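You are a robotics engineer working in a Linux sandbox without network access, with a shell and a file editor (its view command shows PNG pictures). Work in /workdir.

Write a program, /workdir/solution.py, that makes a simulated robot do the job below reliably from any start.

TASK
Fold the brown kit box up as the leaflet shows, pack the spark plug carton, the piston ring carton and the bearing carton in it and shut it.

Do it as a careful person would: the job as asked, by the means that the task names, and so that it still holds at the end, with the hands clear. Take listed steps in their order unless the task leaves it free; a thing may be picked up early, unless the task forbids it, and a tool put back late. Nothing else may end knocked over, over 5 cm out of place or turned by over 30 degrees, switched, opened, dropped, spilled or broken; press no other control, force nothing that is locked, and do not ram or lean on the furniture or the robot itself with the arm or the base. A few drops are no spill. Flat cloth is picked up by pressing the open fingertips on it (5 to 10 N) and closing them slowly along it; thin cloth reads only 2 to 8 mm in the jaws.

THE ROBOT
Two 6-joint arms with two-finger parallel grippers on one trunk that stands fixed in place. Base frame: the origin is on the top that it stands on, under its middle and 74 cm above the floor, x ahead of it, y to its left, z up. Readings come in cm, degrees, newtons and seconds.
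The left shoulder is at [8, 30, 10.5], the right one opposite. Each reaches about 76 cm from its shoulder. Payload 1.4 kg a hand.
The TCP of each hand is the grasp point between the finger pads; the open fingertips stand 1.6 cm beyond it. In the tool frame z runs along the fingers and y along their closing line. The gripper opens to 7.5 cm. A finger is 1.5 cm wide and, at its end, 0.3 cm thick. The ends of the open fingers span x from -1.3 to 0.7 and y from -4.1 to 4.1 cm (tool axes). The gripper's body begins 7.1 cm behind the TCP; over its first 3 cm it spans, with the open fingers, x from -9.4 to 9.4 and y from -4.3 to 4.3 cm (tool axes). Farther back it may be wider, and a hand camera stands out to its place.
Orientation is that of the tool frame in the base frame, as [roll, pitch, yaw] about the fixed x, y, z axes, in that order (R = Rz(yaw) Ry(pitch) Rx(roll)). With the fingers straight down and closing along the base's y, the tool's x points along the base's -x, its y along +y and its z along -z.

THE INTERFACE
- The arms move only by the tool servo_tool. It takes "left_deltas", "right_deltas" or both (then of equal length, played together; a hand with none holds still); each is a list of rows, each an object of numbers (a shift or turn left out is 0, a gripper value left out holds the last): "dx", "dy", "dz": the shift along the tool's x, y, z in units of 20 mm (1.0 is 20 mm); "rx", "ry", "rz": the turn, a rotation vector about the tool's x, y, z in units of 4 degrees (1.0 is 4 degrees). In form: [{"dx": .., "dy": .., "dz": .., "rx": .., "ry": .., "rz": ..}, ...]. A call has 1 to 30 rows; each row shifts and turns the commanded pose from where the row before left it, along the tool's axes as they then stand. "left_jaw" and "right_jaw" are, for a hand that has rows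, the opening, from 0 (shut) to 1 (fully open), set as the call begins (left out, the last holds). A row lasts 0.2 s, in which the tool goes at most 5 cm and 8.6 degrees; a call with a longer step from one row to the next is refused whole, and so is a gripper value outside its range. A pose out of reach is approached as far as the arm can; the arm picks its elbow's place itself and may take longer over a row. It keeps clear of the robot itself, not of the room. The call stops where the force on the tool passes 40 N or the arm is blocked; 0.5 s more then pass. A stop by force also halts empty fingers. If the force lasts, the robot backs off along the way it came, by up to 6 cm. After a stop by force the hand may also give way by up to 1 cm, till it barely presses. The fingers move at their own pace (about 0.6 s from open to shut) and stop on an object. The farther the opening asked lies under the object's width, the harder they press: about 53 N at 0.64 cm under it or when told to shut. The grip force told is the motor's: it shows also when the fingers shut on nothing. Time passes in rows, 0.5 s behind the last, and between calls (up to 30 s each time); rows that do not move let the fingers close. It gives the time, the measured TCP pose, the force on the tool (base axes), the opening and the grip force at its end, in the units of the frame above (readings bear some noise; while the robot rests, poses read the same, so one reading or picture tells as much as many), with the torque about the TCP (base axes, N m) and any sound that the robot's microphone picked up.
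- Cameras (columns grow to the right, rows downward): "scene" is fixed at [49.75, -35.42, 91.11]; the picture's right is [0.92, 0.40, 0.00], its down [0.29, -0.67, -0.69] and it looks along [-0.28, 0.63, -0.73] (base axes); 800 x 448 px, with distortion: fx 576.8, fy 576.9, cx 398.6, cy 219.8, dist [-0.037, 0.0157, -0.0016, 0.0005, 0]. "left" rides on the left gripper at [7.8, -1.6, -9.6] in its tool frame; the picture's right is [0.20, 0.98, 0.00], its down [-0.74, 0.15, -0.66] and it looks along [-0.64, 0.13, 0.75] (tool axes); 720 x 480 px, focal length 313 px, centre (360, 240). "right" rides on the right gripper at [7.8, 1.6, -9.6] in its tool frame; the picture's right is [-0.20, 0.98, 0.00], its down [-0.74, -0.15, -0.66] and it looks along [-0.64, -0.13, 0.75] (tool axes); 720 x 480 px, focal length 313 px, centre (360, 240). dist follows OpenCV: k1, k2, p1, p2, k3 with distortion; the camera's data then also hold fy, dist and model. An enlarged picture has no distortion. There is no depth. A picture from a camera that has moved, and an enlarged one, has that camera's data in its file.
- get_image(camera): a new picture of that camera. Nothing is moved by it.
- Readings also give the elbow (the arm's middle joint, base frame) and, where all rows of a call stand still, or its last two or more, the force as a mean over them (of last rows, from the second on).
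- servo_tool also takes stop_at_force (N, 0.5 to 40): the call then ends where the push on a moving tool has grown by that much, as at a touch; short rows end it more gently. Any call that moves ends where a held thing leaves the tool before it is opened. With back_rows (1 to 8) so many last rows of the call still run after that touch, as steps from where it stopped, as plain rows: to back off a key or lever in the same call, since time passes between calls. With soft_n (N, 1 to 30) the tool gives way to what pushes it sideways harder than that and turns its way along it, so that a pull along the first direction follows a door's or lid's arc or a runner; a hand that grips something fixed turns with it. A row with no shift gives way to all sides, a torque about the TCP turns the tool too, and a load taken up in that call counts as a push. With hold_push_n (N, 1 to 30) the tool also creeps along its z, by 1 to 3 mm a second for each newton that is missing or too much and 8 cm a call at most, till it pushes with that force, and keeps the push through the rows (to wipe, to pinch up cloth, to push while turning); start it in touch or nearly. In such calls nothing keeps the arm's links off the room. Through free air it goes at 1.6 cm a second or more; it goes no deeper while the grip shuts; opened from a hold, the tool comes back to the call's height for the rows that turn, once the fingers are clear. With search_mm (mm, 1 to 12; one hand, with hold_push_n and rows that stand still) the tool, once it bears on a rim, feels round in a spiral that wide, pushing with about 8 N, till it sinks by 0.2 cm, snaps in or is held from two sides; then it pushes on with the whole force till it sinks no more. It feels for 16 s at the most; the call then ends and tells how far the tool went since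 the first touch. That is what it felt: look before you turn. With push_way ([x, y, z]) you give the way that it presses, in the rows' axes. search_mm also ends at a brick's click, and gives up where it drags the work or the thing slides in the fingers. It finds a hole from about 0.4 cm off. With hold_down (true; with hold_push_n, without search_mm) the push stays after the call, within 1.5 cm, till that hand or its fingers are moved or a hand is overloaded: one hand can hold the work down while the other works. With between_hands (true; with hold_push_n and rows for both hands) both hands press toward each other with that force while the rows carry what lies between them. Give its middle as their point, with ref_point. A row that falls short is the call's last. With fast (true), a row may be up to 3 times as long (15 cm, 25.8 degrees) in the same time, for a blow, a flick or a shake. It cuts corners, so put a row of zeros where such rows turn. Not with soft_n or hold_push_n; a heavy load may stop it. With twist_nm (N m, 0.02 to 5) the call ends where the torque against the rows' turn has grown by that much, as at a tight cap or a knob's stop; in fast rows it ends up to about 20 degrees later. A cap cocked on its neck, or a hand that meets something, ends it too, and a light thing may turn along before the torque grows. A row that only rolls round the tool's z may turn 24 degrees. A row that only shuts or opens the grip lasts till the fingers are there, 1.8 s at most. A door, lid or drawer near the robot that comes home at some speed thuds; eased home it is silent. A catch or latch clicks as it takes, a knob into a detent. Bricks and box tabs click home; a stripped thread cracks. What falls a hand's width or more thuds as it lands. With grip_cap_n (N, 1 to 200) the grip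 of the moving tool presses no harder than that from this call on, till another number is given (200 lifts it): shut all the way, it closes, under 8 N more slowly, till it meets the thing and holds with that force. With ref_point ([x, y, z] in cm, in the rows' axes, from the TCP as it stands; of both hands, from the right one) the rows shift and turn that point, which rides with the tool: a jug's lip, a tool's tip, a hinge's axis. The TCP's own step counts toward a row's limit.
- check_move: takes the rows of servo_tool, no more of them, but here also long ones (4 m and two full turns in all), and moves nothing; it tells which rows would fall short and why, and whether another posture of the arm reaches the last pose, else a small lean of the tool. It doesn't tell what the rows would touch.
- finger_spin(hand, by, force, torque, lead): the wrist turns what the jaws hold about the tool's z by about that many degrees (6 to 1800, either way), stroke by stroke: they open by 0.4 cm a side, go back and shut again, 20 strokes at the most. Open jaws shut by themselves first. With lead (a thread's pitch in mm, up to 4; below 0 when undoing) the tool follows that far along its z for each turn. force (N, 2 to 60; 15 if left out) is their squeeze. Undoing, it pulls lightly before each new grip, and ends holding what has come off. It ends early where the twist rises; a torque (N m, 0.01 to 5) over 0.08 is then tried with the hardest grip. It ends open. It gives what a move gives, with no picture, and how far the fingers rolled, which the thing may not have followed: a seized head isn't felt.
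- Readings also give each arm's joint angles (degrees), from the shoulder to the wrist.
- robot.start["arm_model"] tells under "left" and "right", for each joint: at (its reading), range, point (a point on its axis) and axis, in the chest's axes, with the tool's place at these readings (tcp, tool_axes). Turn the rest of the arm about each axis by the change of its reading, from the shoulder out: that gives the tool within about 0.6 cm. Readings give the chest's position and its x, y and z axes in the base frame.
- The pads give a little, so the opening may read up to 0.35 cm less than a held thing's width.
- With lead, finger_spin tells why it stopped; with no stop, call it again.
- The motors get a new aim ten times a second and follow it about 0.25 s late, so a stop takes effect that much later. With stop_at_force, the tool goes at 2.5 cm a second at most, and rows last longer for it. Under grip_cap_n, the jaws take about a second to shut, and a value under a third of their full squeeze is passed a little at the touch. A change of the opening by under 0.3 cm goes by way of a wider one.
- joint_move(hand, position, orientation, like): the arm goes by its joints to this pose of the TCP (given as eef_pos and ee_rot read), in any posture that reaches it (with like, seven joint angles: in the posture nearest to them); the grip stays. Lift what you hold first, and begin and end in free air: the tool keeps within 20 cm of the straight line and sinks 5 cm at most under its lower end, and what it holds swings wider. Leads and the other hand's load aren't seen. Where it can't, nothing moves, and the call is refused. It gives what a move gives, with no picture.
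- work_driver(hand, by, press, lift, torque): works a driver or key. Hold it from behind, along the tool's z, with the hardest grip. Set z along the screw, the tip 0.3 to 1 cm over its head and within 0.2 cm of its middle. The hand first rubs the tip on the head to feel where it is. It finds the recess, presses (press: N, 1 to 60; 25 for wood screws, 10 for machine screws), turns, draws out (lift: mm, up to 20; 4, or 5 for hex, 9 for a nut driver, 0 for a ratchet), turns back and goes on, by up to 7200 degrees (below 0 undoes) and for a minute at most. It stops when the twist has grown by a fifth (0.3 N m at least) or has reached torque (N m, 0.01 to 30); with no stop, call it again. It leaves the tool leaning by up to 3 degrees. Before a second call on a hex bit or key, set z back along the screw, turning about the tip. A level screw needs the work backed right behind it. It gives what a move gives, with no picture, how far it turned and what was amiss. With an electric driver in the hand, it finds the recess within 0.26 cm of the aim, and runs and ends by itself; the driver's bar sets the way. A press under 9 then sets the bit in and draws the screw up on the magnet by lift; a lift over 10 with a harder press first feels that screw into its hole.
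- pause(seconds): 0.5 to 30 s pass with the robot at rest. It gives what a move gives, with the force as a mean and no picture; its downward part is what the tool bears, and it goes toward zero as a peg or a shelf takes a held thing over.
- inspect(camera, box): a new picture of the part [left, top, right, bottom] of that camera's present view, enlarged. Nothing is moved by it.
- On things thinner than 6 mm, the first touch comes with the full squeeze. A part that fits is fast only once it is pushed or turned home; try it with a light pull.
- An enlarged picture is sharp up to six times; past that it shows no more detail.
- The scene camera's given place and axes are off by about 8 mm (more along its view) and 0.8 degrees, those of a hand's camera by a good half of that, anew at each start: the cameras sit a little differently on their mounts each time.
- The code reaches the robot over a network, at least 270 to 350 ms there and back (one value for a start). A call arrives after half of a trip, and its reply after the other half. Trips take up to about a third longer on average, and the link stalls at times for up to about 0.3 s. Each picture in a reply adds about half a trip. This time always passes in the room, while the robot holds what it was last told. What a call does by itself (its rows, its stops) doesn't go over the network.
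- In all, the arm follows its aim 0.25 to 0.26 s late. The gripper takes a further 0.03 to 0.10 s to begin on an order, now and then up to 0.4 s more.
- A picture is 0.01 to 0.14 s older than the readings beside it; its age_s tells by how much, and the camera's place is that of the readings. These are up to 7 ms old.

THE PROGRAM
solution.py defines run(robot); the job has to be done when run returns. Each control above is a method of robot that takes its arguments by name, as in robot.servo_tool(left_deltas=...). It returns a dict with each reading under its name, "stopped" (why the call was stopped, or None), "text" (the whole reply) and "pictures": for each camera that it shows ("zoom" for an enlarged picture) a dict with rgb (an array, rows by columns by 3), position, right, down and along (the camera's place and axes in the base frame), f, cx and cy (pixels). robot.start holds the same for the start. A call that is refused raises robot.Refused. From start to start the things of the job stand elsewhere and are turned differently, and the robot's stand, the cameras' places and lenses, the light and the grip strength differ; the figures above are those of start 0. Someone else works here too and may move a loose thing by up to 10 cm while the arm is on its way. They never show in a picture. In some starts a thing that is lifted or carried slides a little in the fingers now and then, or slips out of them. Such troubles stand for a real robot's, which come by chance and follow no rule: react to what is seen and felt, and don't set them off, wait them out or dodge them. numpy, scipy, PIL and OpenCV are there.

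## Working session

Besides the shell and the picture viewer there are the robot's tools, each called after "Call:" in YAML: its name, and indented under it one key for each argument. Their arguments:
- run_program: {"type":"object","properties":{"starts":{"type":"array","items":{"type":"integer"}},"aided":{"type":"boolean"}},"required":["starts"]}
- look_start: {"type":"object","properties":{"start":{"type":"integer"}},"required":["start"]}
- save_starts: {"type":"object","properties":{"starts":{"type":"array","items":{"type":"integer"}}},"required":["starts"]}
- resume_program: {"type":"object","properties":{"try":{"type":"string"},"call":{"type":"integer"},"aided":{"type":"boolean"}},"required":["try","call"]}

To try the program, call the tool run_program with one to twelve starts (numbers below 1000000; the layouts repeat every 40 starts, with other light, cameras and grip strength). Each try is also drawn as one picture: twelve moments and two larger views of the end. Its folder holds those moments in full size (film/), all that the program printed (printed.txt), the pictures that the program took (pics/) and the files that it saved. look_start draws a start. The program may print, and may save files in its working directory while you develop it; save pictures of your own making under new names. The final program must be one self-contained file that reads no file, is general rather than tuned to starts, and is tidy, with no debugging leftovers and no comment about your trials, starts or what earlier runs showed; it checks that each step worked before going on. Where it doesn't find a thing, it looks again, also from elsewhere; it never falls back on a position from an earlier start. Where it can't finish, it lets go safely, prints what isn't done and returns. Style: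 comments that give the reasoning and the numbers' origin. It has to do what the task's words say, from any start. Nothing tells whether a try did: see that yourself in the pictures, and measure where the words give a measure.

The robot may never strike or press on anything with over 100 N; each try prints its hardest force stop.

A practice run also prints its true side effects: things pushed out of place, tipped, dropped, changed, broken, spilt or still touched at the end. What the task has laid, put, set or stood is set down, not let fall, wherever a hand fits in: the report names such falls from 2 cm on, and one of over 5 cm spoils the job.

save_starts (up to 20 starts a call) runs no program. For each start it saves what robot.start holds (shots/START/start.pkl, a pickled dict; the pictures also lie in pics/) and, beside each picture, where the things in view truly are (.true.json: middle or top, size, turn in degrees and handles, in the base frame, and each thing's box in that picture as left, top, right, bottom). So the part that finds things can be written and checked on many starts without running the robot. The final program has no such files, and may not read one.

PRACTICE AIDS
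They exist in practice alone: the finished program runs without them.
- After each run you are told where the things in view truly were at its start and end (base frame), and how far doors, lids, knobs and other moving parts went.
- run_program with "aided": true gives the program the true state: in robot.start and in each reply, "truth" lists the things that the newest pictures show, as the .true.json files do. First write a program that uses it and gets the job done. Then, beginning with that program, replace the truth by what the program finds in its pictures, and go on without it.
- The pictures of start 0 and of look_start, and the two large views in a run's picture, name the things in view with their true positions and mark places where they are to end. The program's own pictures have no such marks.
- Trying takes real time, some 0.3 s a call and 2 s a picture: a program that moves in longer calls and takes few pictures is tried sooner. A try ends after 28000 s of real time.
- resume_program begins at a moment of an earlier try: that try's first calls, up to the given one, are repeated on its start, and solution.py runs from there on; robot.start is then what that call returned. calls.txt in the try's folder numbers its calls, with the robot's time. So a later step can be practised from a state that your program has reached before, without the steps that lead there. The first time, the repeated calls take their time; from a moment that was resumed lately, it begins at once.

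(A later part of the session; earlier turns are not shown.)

```bash
cd /workdir && cat src/e_fold.py src/f_job.py
```

```text
# ---------------------------------------------------------------- hand movements at the box

DOWN = np.diag([-1.0, 1, -1])
Aim = namedtuple("Aim", "pose force point")
Step = namedtuple("Step", "hand aims jaw grip step still", defaults=(None, None, 2.0, 0))


class Hold:
    """A hand in a frame: fingers down, closing along its x, the camera toward one end of its y (flip),
    tipped toward -y by tilt. A lean is toward +x."""

    def __init__(self, frame, flip, tilt=0):
        self.frame, self.flip, self.tilt = frame, flip, tilt

    def at(self, x, y, z, lean=0, finger=0, push=(0, 0, 0)):
        """Puts the point of the tips' line that lies finger cm from its middle at (x, y, z)."""
        axes = rot(Y, lean) @ rot(X, self.tilt) @ rot(Z, -90 * self.flip) @ DOWN
        # The tips are 1.2 cm wide, and a tipped hand leads with a corner.
        point = vec(-0.6 * self.flip * np.sign(self.tilt), finger * self.flip, TIP)
        return Aim(self.frame @ pose(axes, vec(x, y, z) - axes @ point), self.frame[:3, :3] @ push, point)

    def along(self, angle, radius, y=0, **rest):
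        """The fingers along a panel that is folded by angle, their tips radius from its crease."""
        return self.at(radius * cos(angle), y, radius * sin(angle), 90 - angle, **rest)


def postures(aims, frames, hand):
    """Joint aims (frames, aims, 6) for aims that are given in each of these frames."""
    poses, forces, points = map(np.array, zip(*aims))
    frames = np.array(frames)
    q = joints(frames[:, None] @ poses, hand)
    loaded = forces.any(1)
    if loaded.any():
        forces = np.einsum("fij,aj->fai", frames[:, :3, :3], forces[loaded])
        q[:, loaded] += give(q[:, loaded].reshape(-1, 6), hand, forces.reshape(-1, 3),
                             np.tile(points[loaded], (len(frames), 1))).reshape(len(frames), -1, 6)
    return q


def parked(hand):
    return from_wrist_terms(vec(-10, 28, 15, 10, 90, 0), hand)


def script_room(script, frames):
    """The least room that the arms have in a list of steps, for each frame it could be played in.
    A hand that pushes is checked both where it is and where it is aimed."""
    frames, room = np.array(frames), np.full(len(frames), 9.0)
    held = {hand: np.tile(joints(parked(hand), hand), (2, len(frames), 1)) for hand in HANDS}
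    for hand, aims, *_ in script:
        aims = aims[:-1:3] + aims[-1:]
        for loaded in (0, 1):
            fit = room > 0
            if not aims or not fit.any():
                continue
            q = postures([aim._replace(force=aim.force * loaded) for aim in aims], frames[fit], hand)
            held[hand][loaded, fit], q = q[:, -1], q.reshape(-1, 6)
            other = held[OTHER[hand]][loaded, fit].repeat(len(aims), 0)
            gaps = np.minimum(own_room(q, hand), arms_gap({hand: q, OTHER[hand]: other}) - 0.5)
            room[fit] = np.minimum(room[fit], gaps.reshape(fit.sum(), -1).min(1))
    return room


def pinch_up(box, name, hand, flip, tilt, y=0):
    hold, press = Hold(box.crease(name), flip, tilt), 28
    x = -1.5
    width = WIDTHS[name] * cos(box.angles[name]) - x - 0.2

    def pressed(opening):
        return hold.at(x, y, 0.05, 3, -opening / 2, -press * Z)._replace(point=vec(0, -0.2 * opening * flip, TIP))

    return [Step(hand, [hold.at(x, y, 3.5, 3, -OPEN / 2)], jaw=OPEN),
            Step(hand, [hold.at(x, y, 0.2, 3, -OPEN / 2), pressed(OPEN)], step=1, still=1),
            Step(hand, [pressed(width)], jaw=0, grip=15, still=6),
            Step(hand, [hold.at(x, y, 0.05, -lean, -width / 2, -press * Z) for lean in range(0, 41, 8)], step=1),
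            Step(hand, [hold.at(x, y, 0.2, -30, -OPEN / 2)], jaw=OPEN, still=1),
            Step(hand, [hold.at(x, y, 4, -15, -OPEN / 2)])]


def scoop(box, name, hand, flip, tilt, y=0, lean=36):
    hold, opening = Hold(CREASES[name], flip, tilt), 3.0
    edge, _, high = apply(np.linalg.inv(CREASES[name]) @ box.panel(name) @ CREASES[name], WIDTHS[name] * X)
    depth = min(2.8, high / cos(lean))
    x, z = edge - depth * sin(lean) - 0.5, high - depth * cos(lean) - 0.1
    return [Step(hand, [hold.at(edge + 1.2, y, 4, lean, opening / 2)], jaw=opening),
            Step(hand, [hold.at(edge + 1.2, y, z, lean, opening / 2), hold.at(x, y, z, lean, opening / 2)], step=1.5),
            Step(hand, [hold.at(x - 0.5, y, z + 0.5, lean)], jaw=0, grip=35, step=0.4, still=3)]


def crease_over(box, name, hand, flip, tilt, y=0, top=155):
    hold, angle, width = Hold(box.crease(name), flip, tilt), box.angles[name], WIDTHS[name]
    taking, rest = (scoop if angle < 45 else grip_wall)(box, name, hand, flip, tilt, y), 0.68 * top - 17
    return taking + [
        Step(hand, [hold.along(a, 2.3, y, push=vec(1, 0, min(0, 80 - a) / 12))
                    for a in np.linspace(max(54, angle), top, 10)], still=24),
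        Step(hand, [hold.along(a, 2.5, y) for a in np.linspace(top, rest + 20, 5)]),
        Step(hand, [hold.along(rest + 8, 3, y)], jaw=4, still=1),
        Step(hand, [hold.along(rest + 2, width + 2.5, y)])]


def pin_down(hand, flip, y, tilt, press=20):
    hold = Hold(np.eye(4), flip, tilt)
    return [Step(hand, [hold.at(0, y, 8)], jaw=0.5),
            Step(hand, [hold.at(0, y, 0.4), hold.at(0, y, 0.1, push=-press * Z)], step=1.5)]


def wipe_ear(box, name, hand, flip, tilt, top=143):
    s, e = np.sign(PANELS[name][1])
    side = box.angles[PANELS[name][0]]
    hold, radius, opening = Hold(np.eye(4), flip, -e * tilt), 4.2, 4.5

    def at(angle, z=1.5, force=0):
        x = HALF_WIDTH - radius * sin(angle) + (0.3 + 3 * cos(side)) * max(cos(angle), 0)
        return hold.at(s * x, e * (6.9 + radius * cos(angle)), z + radius * cos(side) * max(sin(angle), 0), s * 8 * np.clip((100 - angle) / 50, 0, 1),
                       s * opening / 2, force * vec(-s * cos(angle), -e * sin(angle), 0))

    start = min(box.angles[name], 60) - 24
    return [Step(hand, [at(start, 7.5)], jaw=opening),
            Step(hand, [at(start)] + [at(a, force=1 + a / 80) for a in np.linspace(start + 20, top, 10)], step=1.5, still=16),
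            Step(hand, [at(110), at(80), at(65), at(65, 7.5)])]


def grip_wall(box, name, hand, flip, tilt=0, y=0):
    hold, angle = Hold(box.crease(name), flip, tilt), box.angles[name]
    return [Step(hand, [hold.along(angle, WIDTHS[name] + 2.5, y)], jaw=3.5),
            Step(hand, [hold.along(angle + 3, 2.3, y)]),
            Step(hand, [], jaw=0, grip=45, still=3)]


def set_wall(box, name, angle, hand, flip, tilt):
    start, hold = grip_wall(box, name, hand, flip, tilt), Hold(box.crease(name), flip, tilt)
    return start + [Step(hand, [hold.along(angle, 2.3, push=-3 * Z)], still=2),
                    Step(hand, [hold.along(angle, 2.3)], jaw=3.5, still=1), Step(hand, [hold.along(angle, 8)])]


def let_go(gripping):
    return [Step(gripping[0].hand, [], jaw=3.0, still=1), gripping[0]._replace(jaw=None)]


def moved(aim, by, force=None):
    return Aim(by @ aim.pose, by[:3, :3] @ aim.force if force is None else force, aim.point)


def carry(box, name, hand, flip, tilt, frames):
    """Slides the box through these frames by a wall that stands."""
    start = grip_wall(box, name, hand, flip, tilt)
    return ([step._replace(aims=[moved(aim, frames[0]) for aim in step.aims]) for step in start]
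            + [Step(hand, [moved(start[1].aims[0], frame) for frame in frames], step=3, still=1)]
            + [step._replace(aims=[moved(aim, frames[-1]) for aim in step.aims]) for step in let_go(start)])


def drag(spot, hand, flip, tilt, frames):
    """Slides a flat thing through these frames under the open fingertips, which stand along its y.
    They hold on it with a friction of about 1, and it on the bench with about 0.4."""
    hold, press = Hold(pose(rot(Z, 90), spot), flip, tilt), 14
    ways = np.gradient([apply(frame, spot) for frame in frames], axis=0)
    ways /= np.hypot(np.linalg.norm(ways, axis=1), 0.3)[:, None]
    down = hold.at(0, 0, -0.2, push=-press * Z)
    return [Step(hand, [moved(hold.at(0, 0, 4), frames[0])], jaw=OPEN),
            Step(hand, [moved(hold.at(0, 0, 0.2), frames[0]), moved(down, frames[0])]
                 + [moved(down, frame, press * (0.45 * way - Z)) for frame, way in zip(frames, ways)], still=2),
            Step(hand, [moved(aim, frames[-1]) for aim in (down, hold.at(0, 0, 0), hold.at(0, 0, 4))])]


def lift_pin(pin):
    return [Step(pin[0].hand, [pin[1].aims[0], pin[0].aims[0]], step=3)]


def on_inner_wall(wall, curl, along, off=0):
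    """A point of the inner wall in the frame of the front wall's crease; curl is the sum of the two upper creases."""
    parts = ((WALL, wall), (WIDTHS["wall top"], wall + curl / 4), (along, wall + curl), (off, wall + curl - 90))
    return sum(length * vec(cos(angle), 0, sin(angle)) for length, angle in parts)


def lead_front(box, hand, flip, tilt):
    hold, wall, curl = Hold(CREASES["front wall"], flip, tilt), P.get('lw', 55), P.get('lc', 45)

    def at(wall, curl, along=2.9):
        return hold.at(*on_inner_wall(wall, curl, along), 90 - wall - curl)

    return scoop(box, "inner wall", hand, flip, tilt) + [
        Step(hand, [at(*angles) for angles in np.linspace((5, 50), (wall, curl), 6)], still=8),
        Step(hand, [at(0.75 * wall, 0.75 * curl), at(0.5 * wall, 0.5 * curl)]),
        Step(hand, [], jaw=3, still=1),
        Step(hand, [at(0.5 * wall, 0.5 * curl, 7.5)])]


def roll(box, hand, flip, tilt=0):
    hold, wall, curl = Hold(CREASES["front wall"], flip, tilt), box.angles["front wall"], box.curl()
    w, steep, deep = P.get('w', 4.8), P.get('steep', 40), P.get('d', 1.9)

    def on(wall, curl, opening, along=P.get('s', 3.0), off=0, extra=0 * Z):
        push = (1 + curl / 50) * (off == 0) * vec(-sin(wall + curl), 0, cos(wall + curl))
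        lean = np.clip(120 - (wall + curl) / 2, 0, 52)
        return hold.at(*on_inner_wall(wall, curl, along, off + 0.2), lean, -opening / 2, push + extra)

    opening = (P.get('o', 1) + deep * sin(steep)) / cos(steep)
    def over(push):
        return hold.at(-0.7 - deep * sin(steep), 0, WALL + 0.5 - deep * cos(steep), steep, -opening / 2, push)

    clamp = Step(hand, [hold.at(-0.4, 0, 2.6, -3, push=vec(-4, 0, -5))], jaw=0, grip=40, step=1, still=2)
    return [Step(hand, [on(wall, curl, 0, 7.5, 1.2)], jaw=0),
            Step(hand, [on(wall, curl, 0, off=1.6), on(max(wall, 38), max(curl, 15), 0), on(max(wall, 52), max(curl, 40), 0)]),
            Step(hand, [on(max(wall, 54), max(curl, 42), w)], jaw=w, step=0.8),
            Step(hand, [on(62, max(curl, 55), w), on(72, max(curl, 80), w), on(82, 100, w), on(88, 120, w, extra=-4 * X)], step=1.5),
            Step(hand, [on(90, 145, 3.2, extra=-8 * X - 2 * Z)], jaw=3.2, grip=40, step=1),
            clamp] + P.get('n', 2) * [
            Step(hand, [over(-6 * X)], jaw=opening),
            Step(hand, [over(vec(-P.get('h', 8), 0, -P.get('v', 28)))], step=1, still=8),
            Step(hand, [over(-6 * X - 3 * Z), hold.at(-1, 0, 2.8, 15, push=-5 * X)]), clamp] + [
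            Step(hand, [hold.at(-0.3, 0, 2.6)], jaw=3, still=2),
            Step(hand, [hold.at(-0.3, 0, 8.5)])]


# ---------------------------------------------------------------- the job

FLIPS = (1, -1)
POSTS = vec((0, 0), (6, 30), (6, -30))  # the pole and the arms' feet; only flat card passes under them
TRAY_HALF = vec(6.5, 12.5)
PLACES = vec(*itertools.product(range(16, 33, 2), range(-40, 41, 3), range(-180, 180, 10)))


def frames_of(places):
    x, y, yaw = np.transpose(places)
    return np.array([[cos(yaw), -sin(yaw), 0 * x, x], [sin(yaw), cos(yaw), 0 * x, y],
                     [0 * x, 0 * x, 1 + 0 * x, 0 * x], [0 * x, 0 * x, 0 * x, 1 + 0 * x]]).transpose(2, 0, 1)


def choices(*lists):
    return itertools.product(*lists)


class Job:
    def __init__(self, arms, eyes):
        self.arms, self.eyes = arms, eyes
        self.box, self.tray = None, None

    def look(self, *names):
        self.box, self.tray = self.eyes.look(names)

    def park(self, hand):
        goal = parked(hand)
        if abs(joints(goal, hand) - self.arms.posture(hand)).max() > 5:
            self.arms.travel(hand, goal)

    def play(self, script, frame=np.eye(4), away=HANDS):
        arms, waiting = self.arms, set(away)
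        aims = [postures(step.aims, [frame], step.hand)[0] if step.aims else [] for step in script]
        first = script[0].hand
        own = np.vstack([q for step, q in zip(script, aims) if step.hand == first and step.aims])
        if away and arms_gap({first: own, OTHER[first]: arms.posture(OTHER[first])}).min() < 5:
            self.park(OTHER[first])
        for step, q in zip(script, aims):
            hand, poses = step.hand, [tool_pose(each, step.hand) for each in q]
            if hand in waiting:
                waiting.remove(hand)
                arms.travel(hand, poses.pop(0), jaw=step.jaw)
            if poses or not step.aims:
                arms.move({hand: poses}, {} if step.jaw is None else {hand: step.jaw}, step.grip, step.step,
                          still=step.still)
            self.eyes.note(step)

    def roomiest(self, scripts, frame=np.eye(4)):
        """The first of the scripts that has ample room, else the one with the most."""
        rooms = np.minimum([script_room(script, [frame])[0] for script in scripts], 2.5)
        return scripts[int(np.argmax(rooms))], rooms.max()

    def clear_at(self, box, places):
        """Whether the box would lie clear of the tray, the robot and the leaflet at each place."""
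        corners = box.at((0, 0, 0)).corners()
        corners = np.vstack([corners, (corners + corners * (-1, 1, 1)) / 2])
        points = np.einsum("fij,nj->fni", frames_of(places), np.insert(corners, 3, 1, 1))
        on_tray = (abs(points @ np.linalg.inv(planar(*self.tray)).T)[..., :2] < TRAY_HALF + 1).all(2)
        at_post = (np.linalg.norm(points[:, :, None, :2] - POSTS, axis=3).min(2) < 7) & (corners[:, 2] > 0.7)
        return ~(on_tray | at_post | (points[..., 0] > FAR_LIMIT) | (points[..., 0] < -8)).any(1)

    def way_to(self, goal):
        """Places that lead the box to goal, drawn in where it would swing out; and how many are not clear."""
        start, change, ways = self.box.place, goal - self.box.place, []
        corners = self.box.at((0, 0, 0)).corners()
        for turn in (wrap(change[2]), wrap(change[2]) - np.copysign(360, wrap(change[2]))):
            share = np.linspace(0, 1, 3 + int(np.hypot(*change[:2]) / 4 + abs(turn) / 10))[:, None]
            way = start + share * (*change[:2], turn)
            reach = frames_of(way)[:, 0, :3] @ corners.T
            way[1:, 0] = np.clip(way[:, 0], -7.9 - reach.min(1), FAR_LIMIT - 0.1 - reach.max(1))[1:]
            ways.append((np.sum(~self.clear_at(self.box, way)[2:]), way))
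        return min(ways, key=lambda pair: pair[0])

    def move_box(self, goal):
        for attempt in range(6):
            miss = goal - self.box.place
            if attempt and np.hypot(*miss[:2]) < 3 and abs(wrap(miss[2])) < 6:
                return
            frames, box = frames_of(self.way_to(goal)[1]), self.box.at((0, 0, 0))
            walls = [name for name in ("left side", "right side") if box.angles[name] > 60]
            spots = [(x * s, y, CARD) for x, y in ((11.8, 7.2), (11.8, -7.2), (10.4, 19.3)) for s in (1, -1)]
            # One hold may not last the whole way; then the next takes over.
            for count in range(len(frames), 1, -1):
                ways = list(choices(HANDS, FLIPS, (0, 20, -20), [frames[:count]]))
                script, room = self.roomiest(
                    [carry(box, name, *way) for way in ways for name in walls]
                    or [drag(spot, *way) for way in ways for spot in spots])
                if room > 1.5:
                    break
            self.play(script)
            self.look()

    def work(self, scripts, after=None):
        """Plays the best of scripts(box), after moving the box to where the arms have room for it."""
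        for attempt in range(4):
            box = self.box.at((0, 0, 0))
            options, result = scripts(box), box.folded(after or {})
            script, room = self.roomiest(options, self.box.frame)
            if room > (1.5, 0.5)[attempt > 0] and (attempt or self.clear_at(result, [self.box.place])[0]):
                return self.play(script, self.box.frame)
            places = PLACES[self.clear_at(box, PLACES) & self.clear_at(result, PLACES)]
            rooms = np.max([script_room(script, frames_of(places)) for script in options], 0)
            change = places - self.box.place
            worth = np.minimum(rooms, 3.5) - np.hypot(*change.T[:2]) / 40 - abs(wrap(change[:, 2])) / 120
            goal = min(places[np.argsort(-worth)[:12]], key=lambda place: self.way_to(place)[0])
            print('goal', goal, rooms[(places == goal).all(1)], 'here', round(room, 1))
            self.move_box(goal)
        raise Trouble("no room for the arms")

    def raise_side(self, name):
        ways = [(hand, flip, tilt, y) for tilt, y, hand, flip in choices((0, -20, 20), (0, -3, 3), HANDS, FLIPS)]
        for attempt in range(5):
            if self.box.angles[name] > 86:
                return
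            if self.box.angles[name] < 12:
                self.work(lambda box: [pinch_up(box, name, h, f, t / 2, y) for h, f, t, y in ways], {name: 85})
            else:
                self.work(lambda box: [crease_over(box, name, *way) for way in ways], {name: 85})
            self.look(name)
        raise Trouble("side")

    def fold_ear(self, name):
        e = np.sign(PANELS[name][1][1])
        for attempt in range(3):
            if self.box.angles[name] > 70:
                return
            if attempt == 2:
                raise Trouble(name)

            def scripts(box):
                return [pin + wipe_ear(box, name, hand, e, tilt) + lift_pin(pin)
                        for tilt, hand, flip in choices((42,), HANDS, FLIPS)
                        for pin in [pin_down(OTHER[hand], flip, -14 * e, 20 * e)]]
            self.work(scripts)
            self.look(name)
```

```bash
cd /workdir && cat x/lib.py; echo ------; cat x/roll3.py; echo ------; cat x/lid5.py; echo -----; cat x/r14.py; echo -----; cat x/r12.py; echo ----; cat x/r11.py
```

```text
P=globals().get('P',{})
class TrueEyes:
    verbose=0;view={}
    def __init__(e,s): e.s=s
    def look(e,names):
        s=e.s;seen=set()
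        for c in('scene',getattr(e,'h','left'),OTHER[getattr(e,'h','left')]):
            s.see(c);seen|=set(s.now)
            if seen>={'brown kit box',*names}: break
        s.now={k:s.truth[k] for k in seen};s.say('look');t=s.truth.get('spares tray',dict(centre=(28,48),yaw=18));return s.box(),(*t['centre'][:2],t['yaw'])
    def note(e,step):
        e.h=step.hand
        if e.verbose: e.s.say('  step',step.hand,**e.view)
def job(s,a):
    j=Job(a,TrueEyes(s));j.look(*FOLDS);return j
def split(sc,n=2):
    return [st._replace(aims=st.aims[i:i+n],still=st.still*(i+n>=len(st.aims))) for st in sc for i in range(0,max(1,len(st.aims)),n)]
def unload(s,a,h,up=9):
    v=a.pose(h)[:3,:3].T@Z*up/6/2
    a.reply=s.servo_tool(**{h+'_deltas':[dict(dx=v[0],dy=v[1],dz=v[2])]*6});a.aim[h]=a.read_joints(h);a.sent[h]=shifted(tool_pose(a.aim[h],h),.3*Z)
def setw(j,n,v=94): j.work(lambda b:[set_wall(b,n,v,*w) for w in choices(HANDS,FLIPS,(0,20,-20,35,-35))]);j.look(n)
def rewipe(j,name,top):
    e=np.sign(PANELS[name][1][1])
    j.work(lambda box:[pin+wipe_ear(box,name,hand,e,42,top)+lift_pin(pin) for hand,flip in choices(HANDS,FLIPS) for pin in [pin_down(OTHER[hand],flip,-14*e,20*e)]]);j.look(name)
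------
def setup():
    r=Sim((26,-8,P.get('yaw',5)),(30,60,0),err=P.get('err',0),seed=P.get('seed',0),mu=P.get('mu',.8),kc=P.get('kc',.02));sd,ear=P.get('sd',90),P.get('ear',89)
    r.fold({'side':(sd,sd-4),'ear':(ear,ear-4),'front wall':(6,2),'wall top':(5,2),'inner wall':(20,16)});return r
def lead_front(box, hand, flip, tilt,y):
    hold, wall, curl = Hold(CREASES["front wall"], flip, tilt), P.get('lw', 75), P.get('lc', 25)
    def at(wall, curl, along=2.9,force=0):
        return hold.at(*on_inner_wall(wall, curl, along)+y*Y, 90 - wall - curl,push=force*vec(-1,0,-.3))
    return scoop(box, "inner wall", hand, flip, tilt,y) + [
        Step(hand, [at(*angles,force=5) for angles in np.linspace((5, 50), (wall, curl), 7)], still=12),
        Step(hand, [at(0.75 * wall, curl,force=3), at(0.5 * wall, curl)]),
        Step(hand, [], jaw=3.5, still=1)]
def crease_top(box,hand,flip,tilt,y):
    hold=Hold(CREASES['front wall'],flip,tilt);r=WALL-P.get('p',-.05);a=box.angles['front wall'];low=P.get('low',8);top=P.get('top',138)
    def at(wall,t,push=(0,0,0),finger=0,r=r): return hold.at(r*cos(wall),y,r*sin(wall),90-t,finger,push)
    return [Step(hand,[at(a,a+10)],step=1,still=1),
        Step(hand,[],jaw=0,grip=200,step=.7,still=3)],[
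        Step(hand,[at(w,t,push=-(t-35)/12*Z) for w,t in np.linspace((a,a+10),(low,top),8)[1:]],still=18),
        Step(hand,[at(15,95)])],[
        Step(hand,[at(P.get('again',50),P.get('again',50)+65)],still=4),
        Step(hand,[at(30,100)]),
        Step(hand,[],jaw=3,still=1),
        Step(hand,[hold.at(2.5,y,9.5,-15)])]
def roll(box, hand, flip, tilt=0):
    hold, wall = Hold(CREASES["front wall"], flip, tilt), box.angles["front wall"]
    r=P.get('r',3.6);L=P.get('L',56);h=P.get('h',7)
    def at(wall,lean=L,opening=OPEN,force=0,r=r,down=0):
        return hold.at(r*cos(wall)+.2*sin(wall),0,r*sin(wall)-.2*cos(wall),lean,opening/2,force*vec(-sin(wall),0,cos(wall))-down*Z)
    return [Step(hand,[hold.at(9,0,9,20,OPEN/2),hold.at(11,0,5,L,OPEN/2)],jaw=OPEN),
        Step(hand,[hold.at(8,0,1.5,L,OPEN/2),hold.at(5,0,.6,L,OPEN/2),hold.at(3.4,0,.6,L,OPEN/2)]),
        Step(hand,[at(w,force=w/90*h,down=2) for w in (30,45,60,75,90)],step=1.5),
        Step(hand,[at(90,38,5,h,down=2)],jaw=5,grip=40,step=1),
        Step(hand,[at(90,20,3.4,h,down=2)],jaw=3.4,step=1),
        Step(hand,[at(90,5,3.4,h,r-.5,down=3),at(90,0,3.4,h,P.get('deep',1.0),down=6)],step=1),
        Step(hand,[at(90,0,1,h/2,1.0,down=P.get('dn',0))],jaw=0,grip=200,step=1,still=3),
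        Step(hand, [hold.at(-0.3, 0, 2.6)], jaw=3, still=2),
        Step(hand, [hold.at(-0.3, 0, 8.5)])]
def front(b,f):
    t=P.get('t',10);y=P.get('y',-2);pin=pin_down('left',f,P.get('py',3),-35,P.get('pf',22));A,B,C=crease_top(b.folded({'front wall':36}),'right',-1,t,y)
    away=[Step('left',[pin[1].aims[0],moved(pin[0].aims[0],planar(0,3,0)),moved(pin[0].aims[0],planar(0,13,0))],step=3)]
    back=[Step('left',[moved(pin[0].aims[0],planar(0,3,0))],step=3),pin[1]]
    return pin+lead_front(b,'right',-1,t,y)+A+away+B+back+C+roll(b,'right',-1,t)
def exp(s,a):
    j=job(s,a);j.eyes.verbose=1;j.eyes.view=dict(az=-4,el=10,at=(0,-9,5),dist=38,c=1);b=j.box.at((0,0,0))
    best=[9,0];n0=j.eyes.note;log=[]
    def note(st):
        n0(st);b=s.box().at((0,0,0));d=np.linalg.norm(apply(b.panel('inner wall'),(0,-18.25,.15))-(0,-6.23,.09));log.append('%.0f,%.0f,%.0f'%tuple(b.angles[n] for n in('front wall','wall top','inner wall')))
        if d<best[0]: best[:]=d,b.angles['wall top']
    j.eyes.note=note
    sc,room=j.roomiest([front(b,f) for f in FLIPS],j.box.frame);print(room);j.play(sc,j.box.frame)
    b=s.see();print('RES',log[18],'ok' if 'click' in a.heard else '%.2f/%.0f'%tuple(best))
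    if s.local: del s.r.frames[:12]
------
def setup():
    r=Sim(P.get('at',(29,-6,0)),(30,90,0),err=P.get('err',0),seed=P.get('seed',0),mu=P.get('mu',.8),kc=P.get('kc',.02))
    r.fold({'side':(90,86),'front ear':(90,85),'back ear':(92,88),'front wall':(90,46),'wall top':(88,56),'inner wall':(92,56),'wing':(92,89),'flap':(62,58)},lock=True);r.m.body('base').mass+=P.get('m',.1);return r
def on_lid(wall,lid,along,flap=0,beyond=0,off=0):
    parts=((WALL,wall),(along,wall+lid),(beyond,wall+lid+flap),(off,wall+lid+flap-90))
    return sum(length*vec(cos(angle),0,sin(angle)) for length,angle in parts)
LID=12.8
def hold_front(hand,flip,tilt,y=0):
    hold=Hold(CREASES['front wall'],flip,tilt)
    return [Step(hand,[hold.at(-.33,y,8.5)],jaw=3.5),Step(hand,[hold.at(-.33,y,2.8)]),Step(hand,[],jaw=0,grip=45,still=3),Step(hand,[hold.at(-.33,y,2.8,push=-12*Z)])]
def unhold(h): return [h[1]]+let_go(h)
def press_front(hand,flip,tilt,press=14):
    hold=Hold(pose(rot(Z,90)),flip,tilt);L=P.get('fl',-60)
    return [Step(hand,[hold.at(-5.2,0,9,L)],jaw=0),Step(hand,[hold.at(-5.2,0,6,L),hold.at(-5.2,0,5.7,L,push=vec(2,0,-press))],step=1.5,still=1),
        Step(hand,[hold.at(-5.2,0,6.2,L),hold.at(-11,0,7.5,L)])]
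S=P.get('s',9.5)
def push_lid(hold,wall,lid,along=S,off=.3,force=2,drag=0):
    t=wall+lid
    return hold.at(*on_lid(wall,lid,along,off=off),np.clip(195-t,P.get('ml',42),62),push=force*vec(-sin(t),0,cos(t))-drag*X)
def raise_lid(box,hand,flip,tilt,flip2,tilt2):
    hold=Hold(CREASES['back wall'],flip,tilt);pin=press_front(OTHER[hand],flip2,tilt2)
    b,l,f=(box.angles[n] for n in('back wall','lid','lid flap'));at=lambda *a,**k:push_lid(hold,*a,**k);top=P.get('b',80)
    def on(wall,off=.3,force=0): return hold.at(*on_lid(wall,wall/12,LID,f,1.4,off),min(62,48+wall/2),push=force*(vec(-sin(wall),0,cos(wall))-P.get('rad',2.5)*vec(cos(wall),0,sin(wall))))
    lead=[Step(hand,[hold.at(23,0,7,48),moved(on(b),pose(place=2.5*Y))],jaw=0),Step(hand,[on(b)]+[on(w,force=1.4) for w in np.linspace(b,top,8)],still=8),Step(hand,[on(45,force=.7),on(24,force=.3),at(18,0,15.5,0,0)])]
    b=15
    return pin[:2]+lead+[
        Step(hand,[hold.at(21,0,1.5,55),hold.at(15.5,0,1.5,55)]+[at(w,l+(w-b)/8,11-(11-S)*(w-b)/(90-b)) for w in np.linspace(b,90,5)]+[at(91,20),at(91,32),at(91,42)]),
        pin[2],Step(hand,[at(90,P.get('l1',60))],step=1,still=1)]
def face(flip,tilt,y,z,force=0):
    if P.get('ii',1):
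        return Hold(np.eye(4),-1,P.get('ft',45)).at(0,y-.95,z-.74,push=force*Y)
    return Hold(pose(rot(Z,90)),flip,tilt).at(y-.3,0,z,P.get('ll',-24),push=force*X)
def tuck(box,hand,flip,tilt,flip2,tilt2):
    other=OTHER[hand];_,y,z=apply(box.panel('lid flap'),(0,29.5,0));z-=P.get('below',1);f=lambda *a:face(flip2,tilt2,*a);ye,ze=P.get('ye',-4.6),P.get('ze',6.5)+.5*P.get('ii',1)
    return [Step(other,[f(y-4,z),f(y-1.2,z)],jaw=4*P.get('ii',1)),Step(other,[f(y,z),f((y+ye)/2-.1,.25*z+.75*ze,2.5)],step=1),Step(other,[f(ye,ze,4)],step=1)]
def home(box,hand,flip,tilt,flip2,tilt2):
    hold=Hold(CREASES['back wall'],flip,tilt);at=lambda *a,**k:push_lid(hold,*a,**k);other=OTHER[hand]
    return [Step(hand,[at(85,80,force=P.get('lf',7),drag=2)],step=1),Step(other,[face(flip2,tilt2,-9,7.5)]),
        Step(hand,[at(90,92,force=8)],step=1,still=14),
        Step(hand,[at(90,90,off=1,force=0),at(90,90,off=8,force=0)])]
def exp(s,a):
    j=job(s,a);j.eyes.verbose=s.local;j.eyes.view=dict(az=-6,el=10,at=(0,-1,8),dist=45,c=1)
    T=(0,20,-20,35,-35);L=P.get('L','left');pk=[]
    b=j.box.at((0,0,0));W=list(choices(FLIPS,T[:3],FLIPS,T[:3]));ops=[raise_lid(b,L,*w)+tuck(b.folded({'back wall':90,'lid':58}),L,*w)+home(b,L,*w) for w in W]
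    rooms=[min(2.5,script_room(o,[j.box.frame])[0]) for o in ops];w=W[np.argmax(rooms)];print(w,max(rooms))
    j.play(raise_lid(b,L,*w),j.box.frame);j.look();j.play(tuck(j.box.at((0,0,0)),L,*w),j.box.frame,());j.look();m=apply(j.box.at((0,0,0)).panel('lid flap'),(0,29.5,0))[1]+6.08;j.play(home(b,L,*w),j.box.frame,());s.pause(seconds=3);j.look()
    print('RES',*['%.0f'%j.box.angles[n] for n in('back wall','lid','lid flap')],'m%.1f'%m,'pk%.0f'%s.r.peak[s.r.H.index('lid flap')]);del s.r.frames[:5]
-----
def setup():
    r=Sim(P.get('at',(29,-6,0)),(30,90,0),err=P.get('err',0),seed=P.get('seed',0),mu=P.get('mu',.8),kc=P.get('kc',.02))
    r.fold({'side':(90,86),'front ear':(90,85),'back ear':(92,88),'front wall':(90,46),'wall top':(88,56),'inner wall':(92,56),'wing':(92,89),'flap':(62,58)},lock=True);r.m.body('base').mass+=P.get('m',.1);return r
def on_lid(wall,lid,along,flap=0,beyond=0,off=0):
    parts=((WALL,wall),(along,wall+lid),(beyond,wall+lid+flap),(off,wall+lid+flap-90))
    return sum(length*vec(cos(angle),0,sin(angle)) for length,angle in parts)
LID=12.8
def hold_front(hand,flip,tilt,y=0):
    hold=Hold(CREASES['front wall'],flip,tilt)
    return [Step(hand,[hold.at(-.33,y,8.5)],jaw=3.5),Step(hand,[hold.at(-.33,y,2.8)]),Step(hand,[],jaw=0,grip=45,still=3),Step(hand,[hold.at(-.33,y,2.8,push=-12*Z)])]
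def unhold(h): return [h[1]]+let_go(h)
def press_front(hand,flip,tilt,press=14):
    hold=Hold(pose(rot(Z,90)),flip,tilt);L=P.get('fl',-60)
    return [Step(hand,[hold.at(-5.2,0,9,L)],jaw=0),Step(hand,[hold.at(-5.2,0,6,L),hold.at(-5.2,0,5.7,L,push=vec(2,0,-press))],step=1.5,still=1),
        Step(hand,[hold.at(-5.2,0,6.2,L),hold.at(-11,0,7.5,L)])]
S=P.get('s',9.5)
def push_lid(hold,wall,lid,along=S,off=.3,force=2,drag=0):
    t=wall+lid
    return hold.at(*on_lid(wall,lid,along,off=off),np.clip(195-t,P.get('ml',42),62),push=force*vec(-sin(t),0,cos(t))-drag*X)
def raise_lid(box,hand,flip,tilt,flip2,tilt2):
    hold=Hold(CREASES['back wall'],flip,tilt);pin=press_front(OTHER[hand],flip2,tilt2)
    b,l,f=(box.angles[n] for n in('back wall','lid','lid flap'));at=lambda *a,**k:push_lid(hold,*a,**k);top=P.get('b',80)
    def on(wall,off=.3,force=0): return hold.at(*on_lid(wall,wall/12,LID,f,1.4,off),min(62,48+wall/2),push=force*(vec(-sin(wall),0,cos(wall))-P.get('rad',2.5)*vec(cos(wall),0,sin(wall))))
    lead=[Step(hand,[hold.at(23,0,7,48),moved(on(b),pose(place=2.5*Y))],jaw=0),Step(hand,[on(b)]+[on(w,force=1.4) for w in np.linspace(b,top,8)],still=8),Step(hand,[on(45,force=.7),on(24,force=.3),at(18,0,15.5,0,0)])]
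    b=15
    return pin[:2]+lead+[
        Step(hand,[hold.at(21,0,1.5,55),hold.at(15.5,0,1.5,55)]+[at(w,l+(w-b)/8,11-(11-S)*(w-b)/(90-b)) for w in np.linspace(b,90,5)]+[at(91,20),at(91,32),at(91,42)]),
        pin[2],Step(hand,[at(90,P.get('l1',60))],step=1,still=1)]
def face(flip,tilt,y,z,force=0):
    if P.get('ii',1):
        return Hold(np.eye(4),-1,P.get('ft',45)).at(0,y-.95,z-.74,push=force*Y)
    return Hold(pose(rot(Z,90)),flip,tilt).at(y-.3,0,z,P.get('ll',-24),push=force*X)
def tuck(box,hand,flip,tilt,flip2,tilt2):
    other=OTHER[hand];_,y,z=apply(box.panel('lid flap'),(0,29.5,0));z-=P.get('below',1);f=lambda *a:face(flip2,tilt2,*a);ye,ze=P.get('ye',-4.6),P.get('ze',6.5)+.5*P.get('ii',1)
    return [Step(other,[f(y-4,z),f(y-1.2,z)],jaw=4*P.get('ii',1)),Step(other,[f(y,z),f((y+ye)/2-.1,.25*z+.75*ze,2.5)],step=1),Step(other,[f(ye,ze,4)],step=1)]
def home(box,hand,flip,tilt,flip2,tilt2):
    hold=Hold(CREASES['back wall'],flip,tilt);at=lambda *a,**k:push_lid(hold,*a,**k);other=OTHER[hand]
    return [Step(hand,[at(85,80,force=P.get('lf',7),drag=2)],step=1),Step(other,[face(flip2,tilt2,-9,7.5)]),
        Step(hand,[at(90,92,force=8)],step=1,still=14),
        Step(hand,[at(90,90,off=1,force=0),at(90,90,off=8,force=0)])]
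def exp(s,a):
    j=job(s,a);T=(0,20,-20,35,-35);L,F='right','left'
    W=list(choices(FLIPS,T[:3],FLIPS,T[:3]));j.move_box(vec(30,6,-180))
    b=j.box.at((0,0,0));ops=[raise_lid(b,L,*w)+tuck(b.folded({'back wall':90,'lid':58}),L,*w)+home(b,L,*w) for w in W]
    rooms=[min(2.5,script_room(o,[j.box.frame])[0]) for o in ops];w=W[np.argmax(rooms)];print(w,max(rooms))
    def note(st): s.see('left');s.say('step',st.hand)
    j.eyes.note=note;j.play(raise_lid(b,L,*w),j.box.frame);j.look('lid flap','back wall','lid')
    j.play(tuck(j.box.at((0,0,0)),L,*w),j.box.frame,());j.look();j.play(home(b,L,*w),j.box.frame,());s.pause(seconds=10);j.look('lid');s.zoom(apply(j.box.frame,(0,0,4)),16)
-----
def fold_panel(j,name,top):
    ways=[(hand, flip, tilt, y) for tilt, y, hand, flip in choices((0, -20, 20), (0,), HANDS, FLIPS)]
    for k in range(2):
        if j.box.angles[name]<12: j.work(lambda box: [pinch_up(box, name, h, f, t / 2, y) for h, f, t, y in ways], {name: 85});j.look(name)
    j.work(lambda box: [crease_over(box, name, *way,top) for way in ways], {name: 85});j.look(name)
def exp(s,a):
    j=job(s,a)
    for n in('left lid wing','right lid wing'): fold_panel(j,n,158)
    fold_panel(j,'lid flap',112)
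    for n in('left','right'): rewipe(j,n+' back ear',146)
    for h in HANDS: j.park(h)
    j.look(*FOLDS);s.zoom(apply(j.box.frame,(0,10,3)),24)
----
def setup():
    r=Sim((26,-8,P.get('yaw',5)),(30,60,0),err=P.get('err',0),seed=P.get('seed',0),mu=P.get('mu',.8),kc=P.get('kc',.02));sd,ear=P.get('sd',90),P.get('ear',89)
    r.fold({'side':(sd,sd-4),'ear':(ear,ear-4),'front wall':(6,2),'wall top':(5,2),'inner wall':(20,16)});return r
def lead_front(box, hand, flip, tilt,y):
    hold, wall, curl = Hold(CREASES["front wall"], flip, tilt), P.get('lw', 75), P.get('lc', 25)
    def at(wall, curl, along=2.9,force=0):
        return hold.at(*on_inner_wall(wall, curl, along)+y*Y, 90 - wall - curl,push=force*vec(-1,0,-.3))
    return scoop(box, "inner wall", hand, flip, tilt,y) + [
        Step(hand, [at(*angles,force=5) for angles in np.linspace((5, 50), (wall, curl), 7)], still=12),
        Step(hand, [at(0.75 * wall, curl,force=3), at(0.5 * wall, curl)]),
        Step(hand, [], jaw=3.5, still=1)]
def crease_top(box,hand,flip,tilt,y):
    hold=Hold(CREASES['front wall'],flip,tilt);r=WALL-P.get('p',-.05);a=box.angles['front wall'];low=P.get('low',8);top=P.get('top',138)
    def at(wall,t,push=(0,0,0),finger=0,r=r): return hold.at(r*cos(wall),y,r*sin(wall),90-t,finger,push)
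    return [Step(hand,[at(a,a+10)],step=1,still=1),
        Step(hand,[],jaw=0,grip=200,step=.7,still=3)],[
        Step(hand,[at(w,t,push=-(t-35)/12*Z) for w,t in np.linspace((a,a+10),(low,top),8)[1:]],still=18),
        Step(hand,[at(15,95)])],[
        Step(hand,[at(P.get('again',50),P.get('again',50)+65)],still=4),
        Step(hand,[at(30,100)]),
        Step(hand,[],jaw=3,still=1),
        Step(hand,[hold.at(2.5,y,9.5,-15)])]
def roll(box, hand, flip, tilt=0):
    hold, wall = Hold(CREASES["front wall"], flip, tilt), box.angles["front wall"]
    r=P.get('r',3.6);L=P.get('L',56);h=P.get('h',7)
    def at(wall,lean=L,opening=OPEN,force=0,r=r,down=0):
        return hold.at(r*cos(wall)+.2*sin(wall),0,r*sin(wall)-.2*cos(wall),lean,opening/2,force*vec(-sin(wall),0,cos(wall))-down*Z)
    return [Step(hand,[hold.at(9,0,9,20,OPEN/2),hold.at(11,0,5,L,OPEN/2)],jaw=OPEN),
        Step(hand,[hold.at(8,0,1.5,L,OPEN/2),hold.at(5,0,.6,L,OPEN/2),hold.at(3.4,0,.6,L,OPEN/2)]),
        Step(hand,[at(w,force=w/90*h,down=2) for w in (30,45,60,75,90)],step=1.5),
        Step(hand,[at(90,38,5,h,down=2)],jaw=5,grip=40,step=1),
        Step(hand,[at(90,20,3.4,h,down=2)],jaw=3.4,step=1),
        Step(hand,[at(90,5,3.4,h,r-.5,down=3),at(90,0,3.4,h,P.get('deep',1.0),down=6)],step=1),
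        Step(hand,[at(90,0,1,h/2,1.0,down=P.get('dn',0))],jaw=0,grip=200,step=1,still=3),
        Step(hand, [hold.at(-0.3, 0, 2.6)], jaw=3, still=2),
        Step(hand, [hold.at(-0.3, 0, 8.5)])]
def front(b,f):
    t=P.get('t',10);y=P.get('y',-2);pin=pin_down('left',f,P.get('py',3),-35,P.get('pf',22));A,B,C=crease_top(b.folded({'front wall':36}),'right',-1,t,y)
    away=[Step('left',[pin[1].aims[0],moved(pin[0].aims[0],planar(0,3,0)),moved(pin[0].aims[0],planar(0,13,0))],step=3)]
    back=[Step('left',[moved(pin[0].aims[0],planar(0,3,0))],step=3),pin[1]]
    return pin+lead_front(b,'right',-1,t,y)+A+away+B+back+C+roll(b,'right',-1,t)
def exp(s,a):
    j=job(s,a);k=[0]
    def note(st):
        k[0]+=1
        if k[0]>3: s.see('left');s.say('st%d'%k[0],st.hand)
    j.eyes.note=note
    j.work(lambda b:[p+roll(b,'right',-1,t)+lift_pin(p) for t in(0,10) for f in FLIPS for p in[pin_down('left',f,4.5,-35,22)]]);j.park('left');j.park('right');j.look('inner wall','wall top');s.zoom(apply(j.box.frame,(0,0,4)),18,'z')
```

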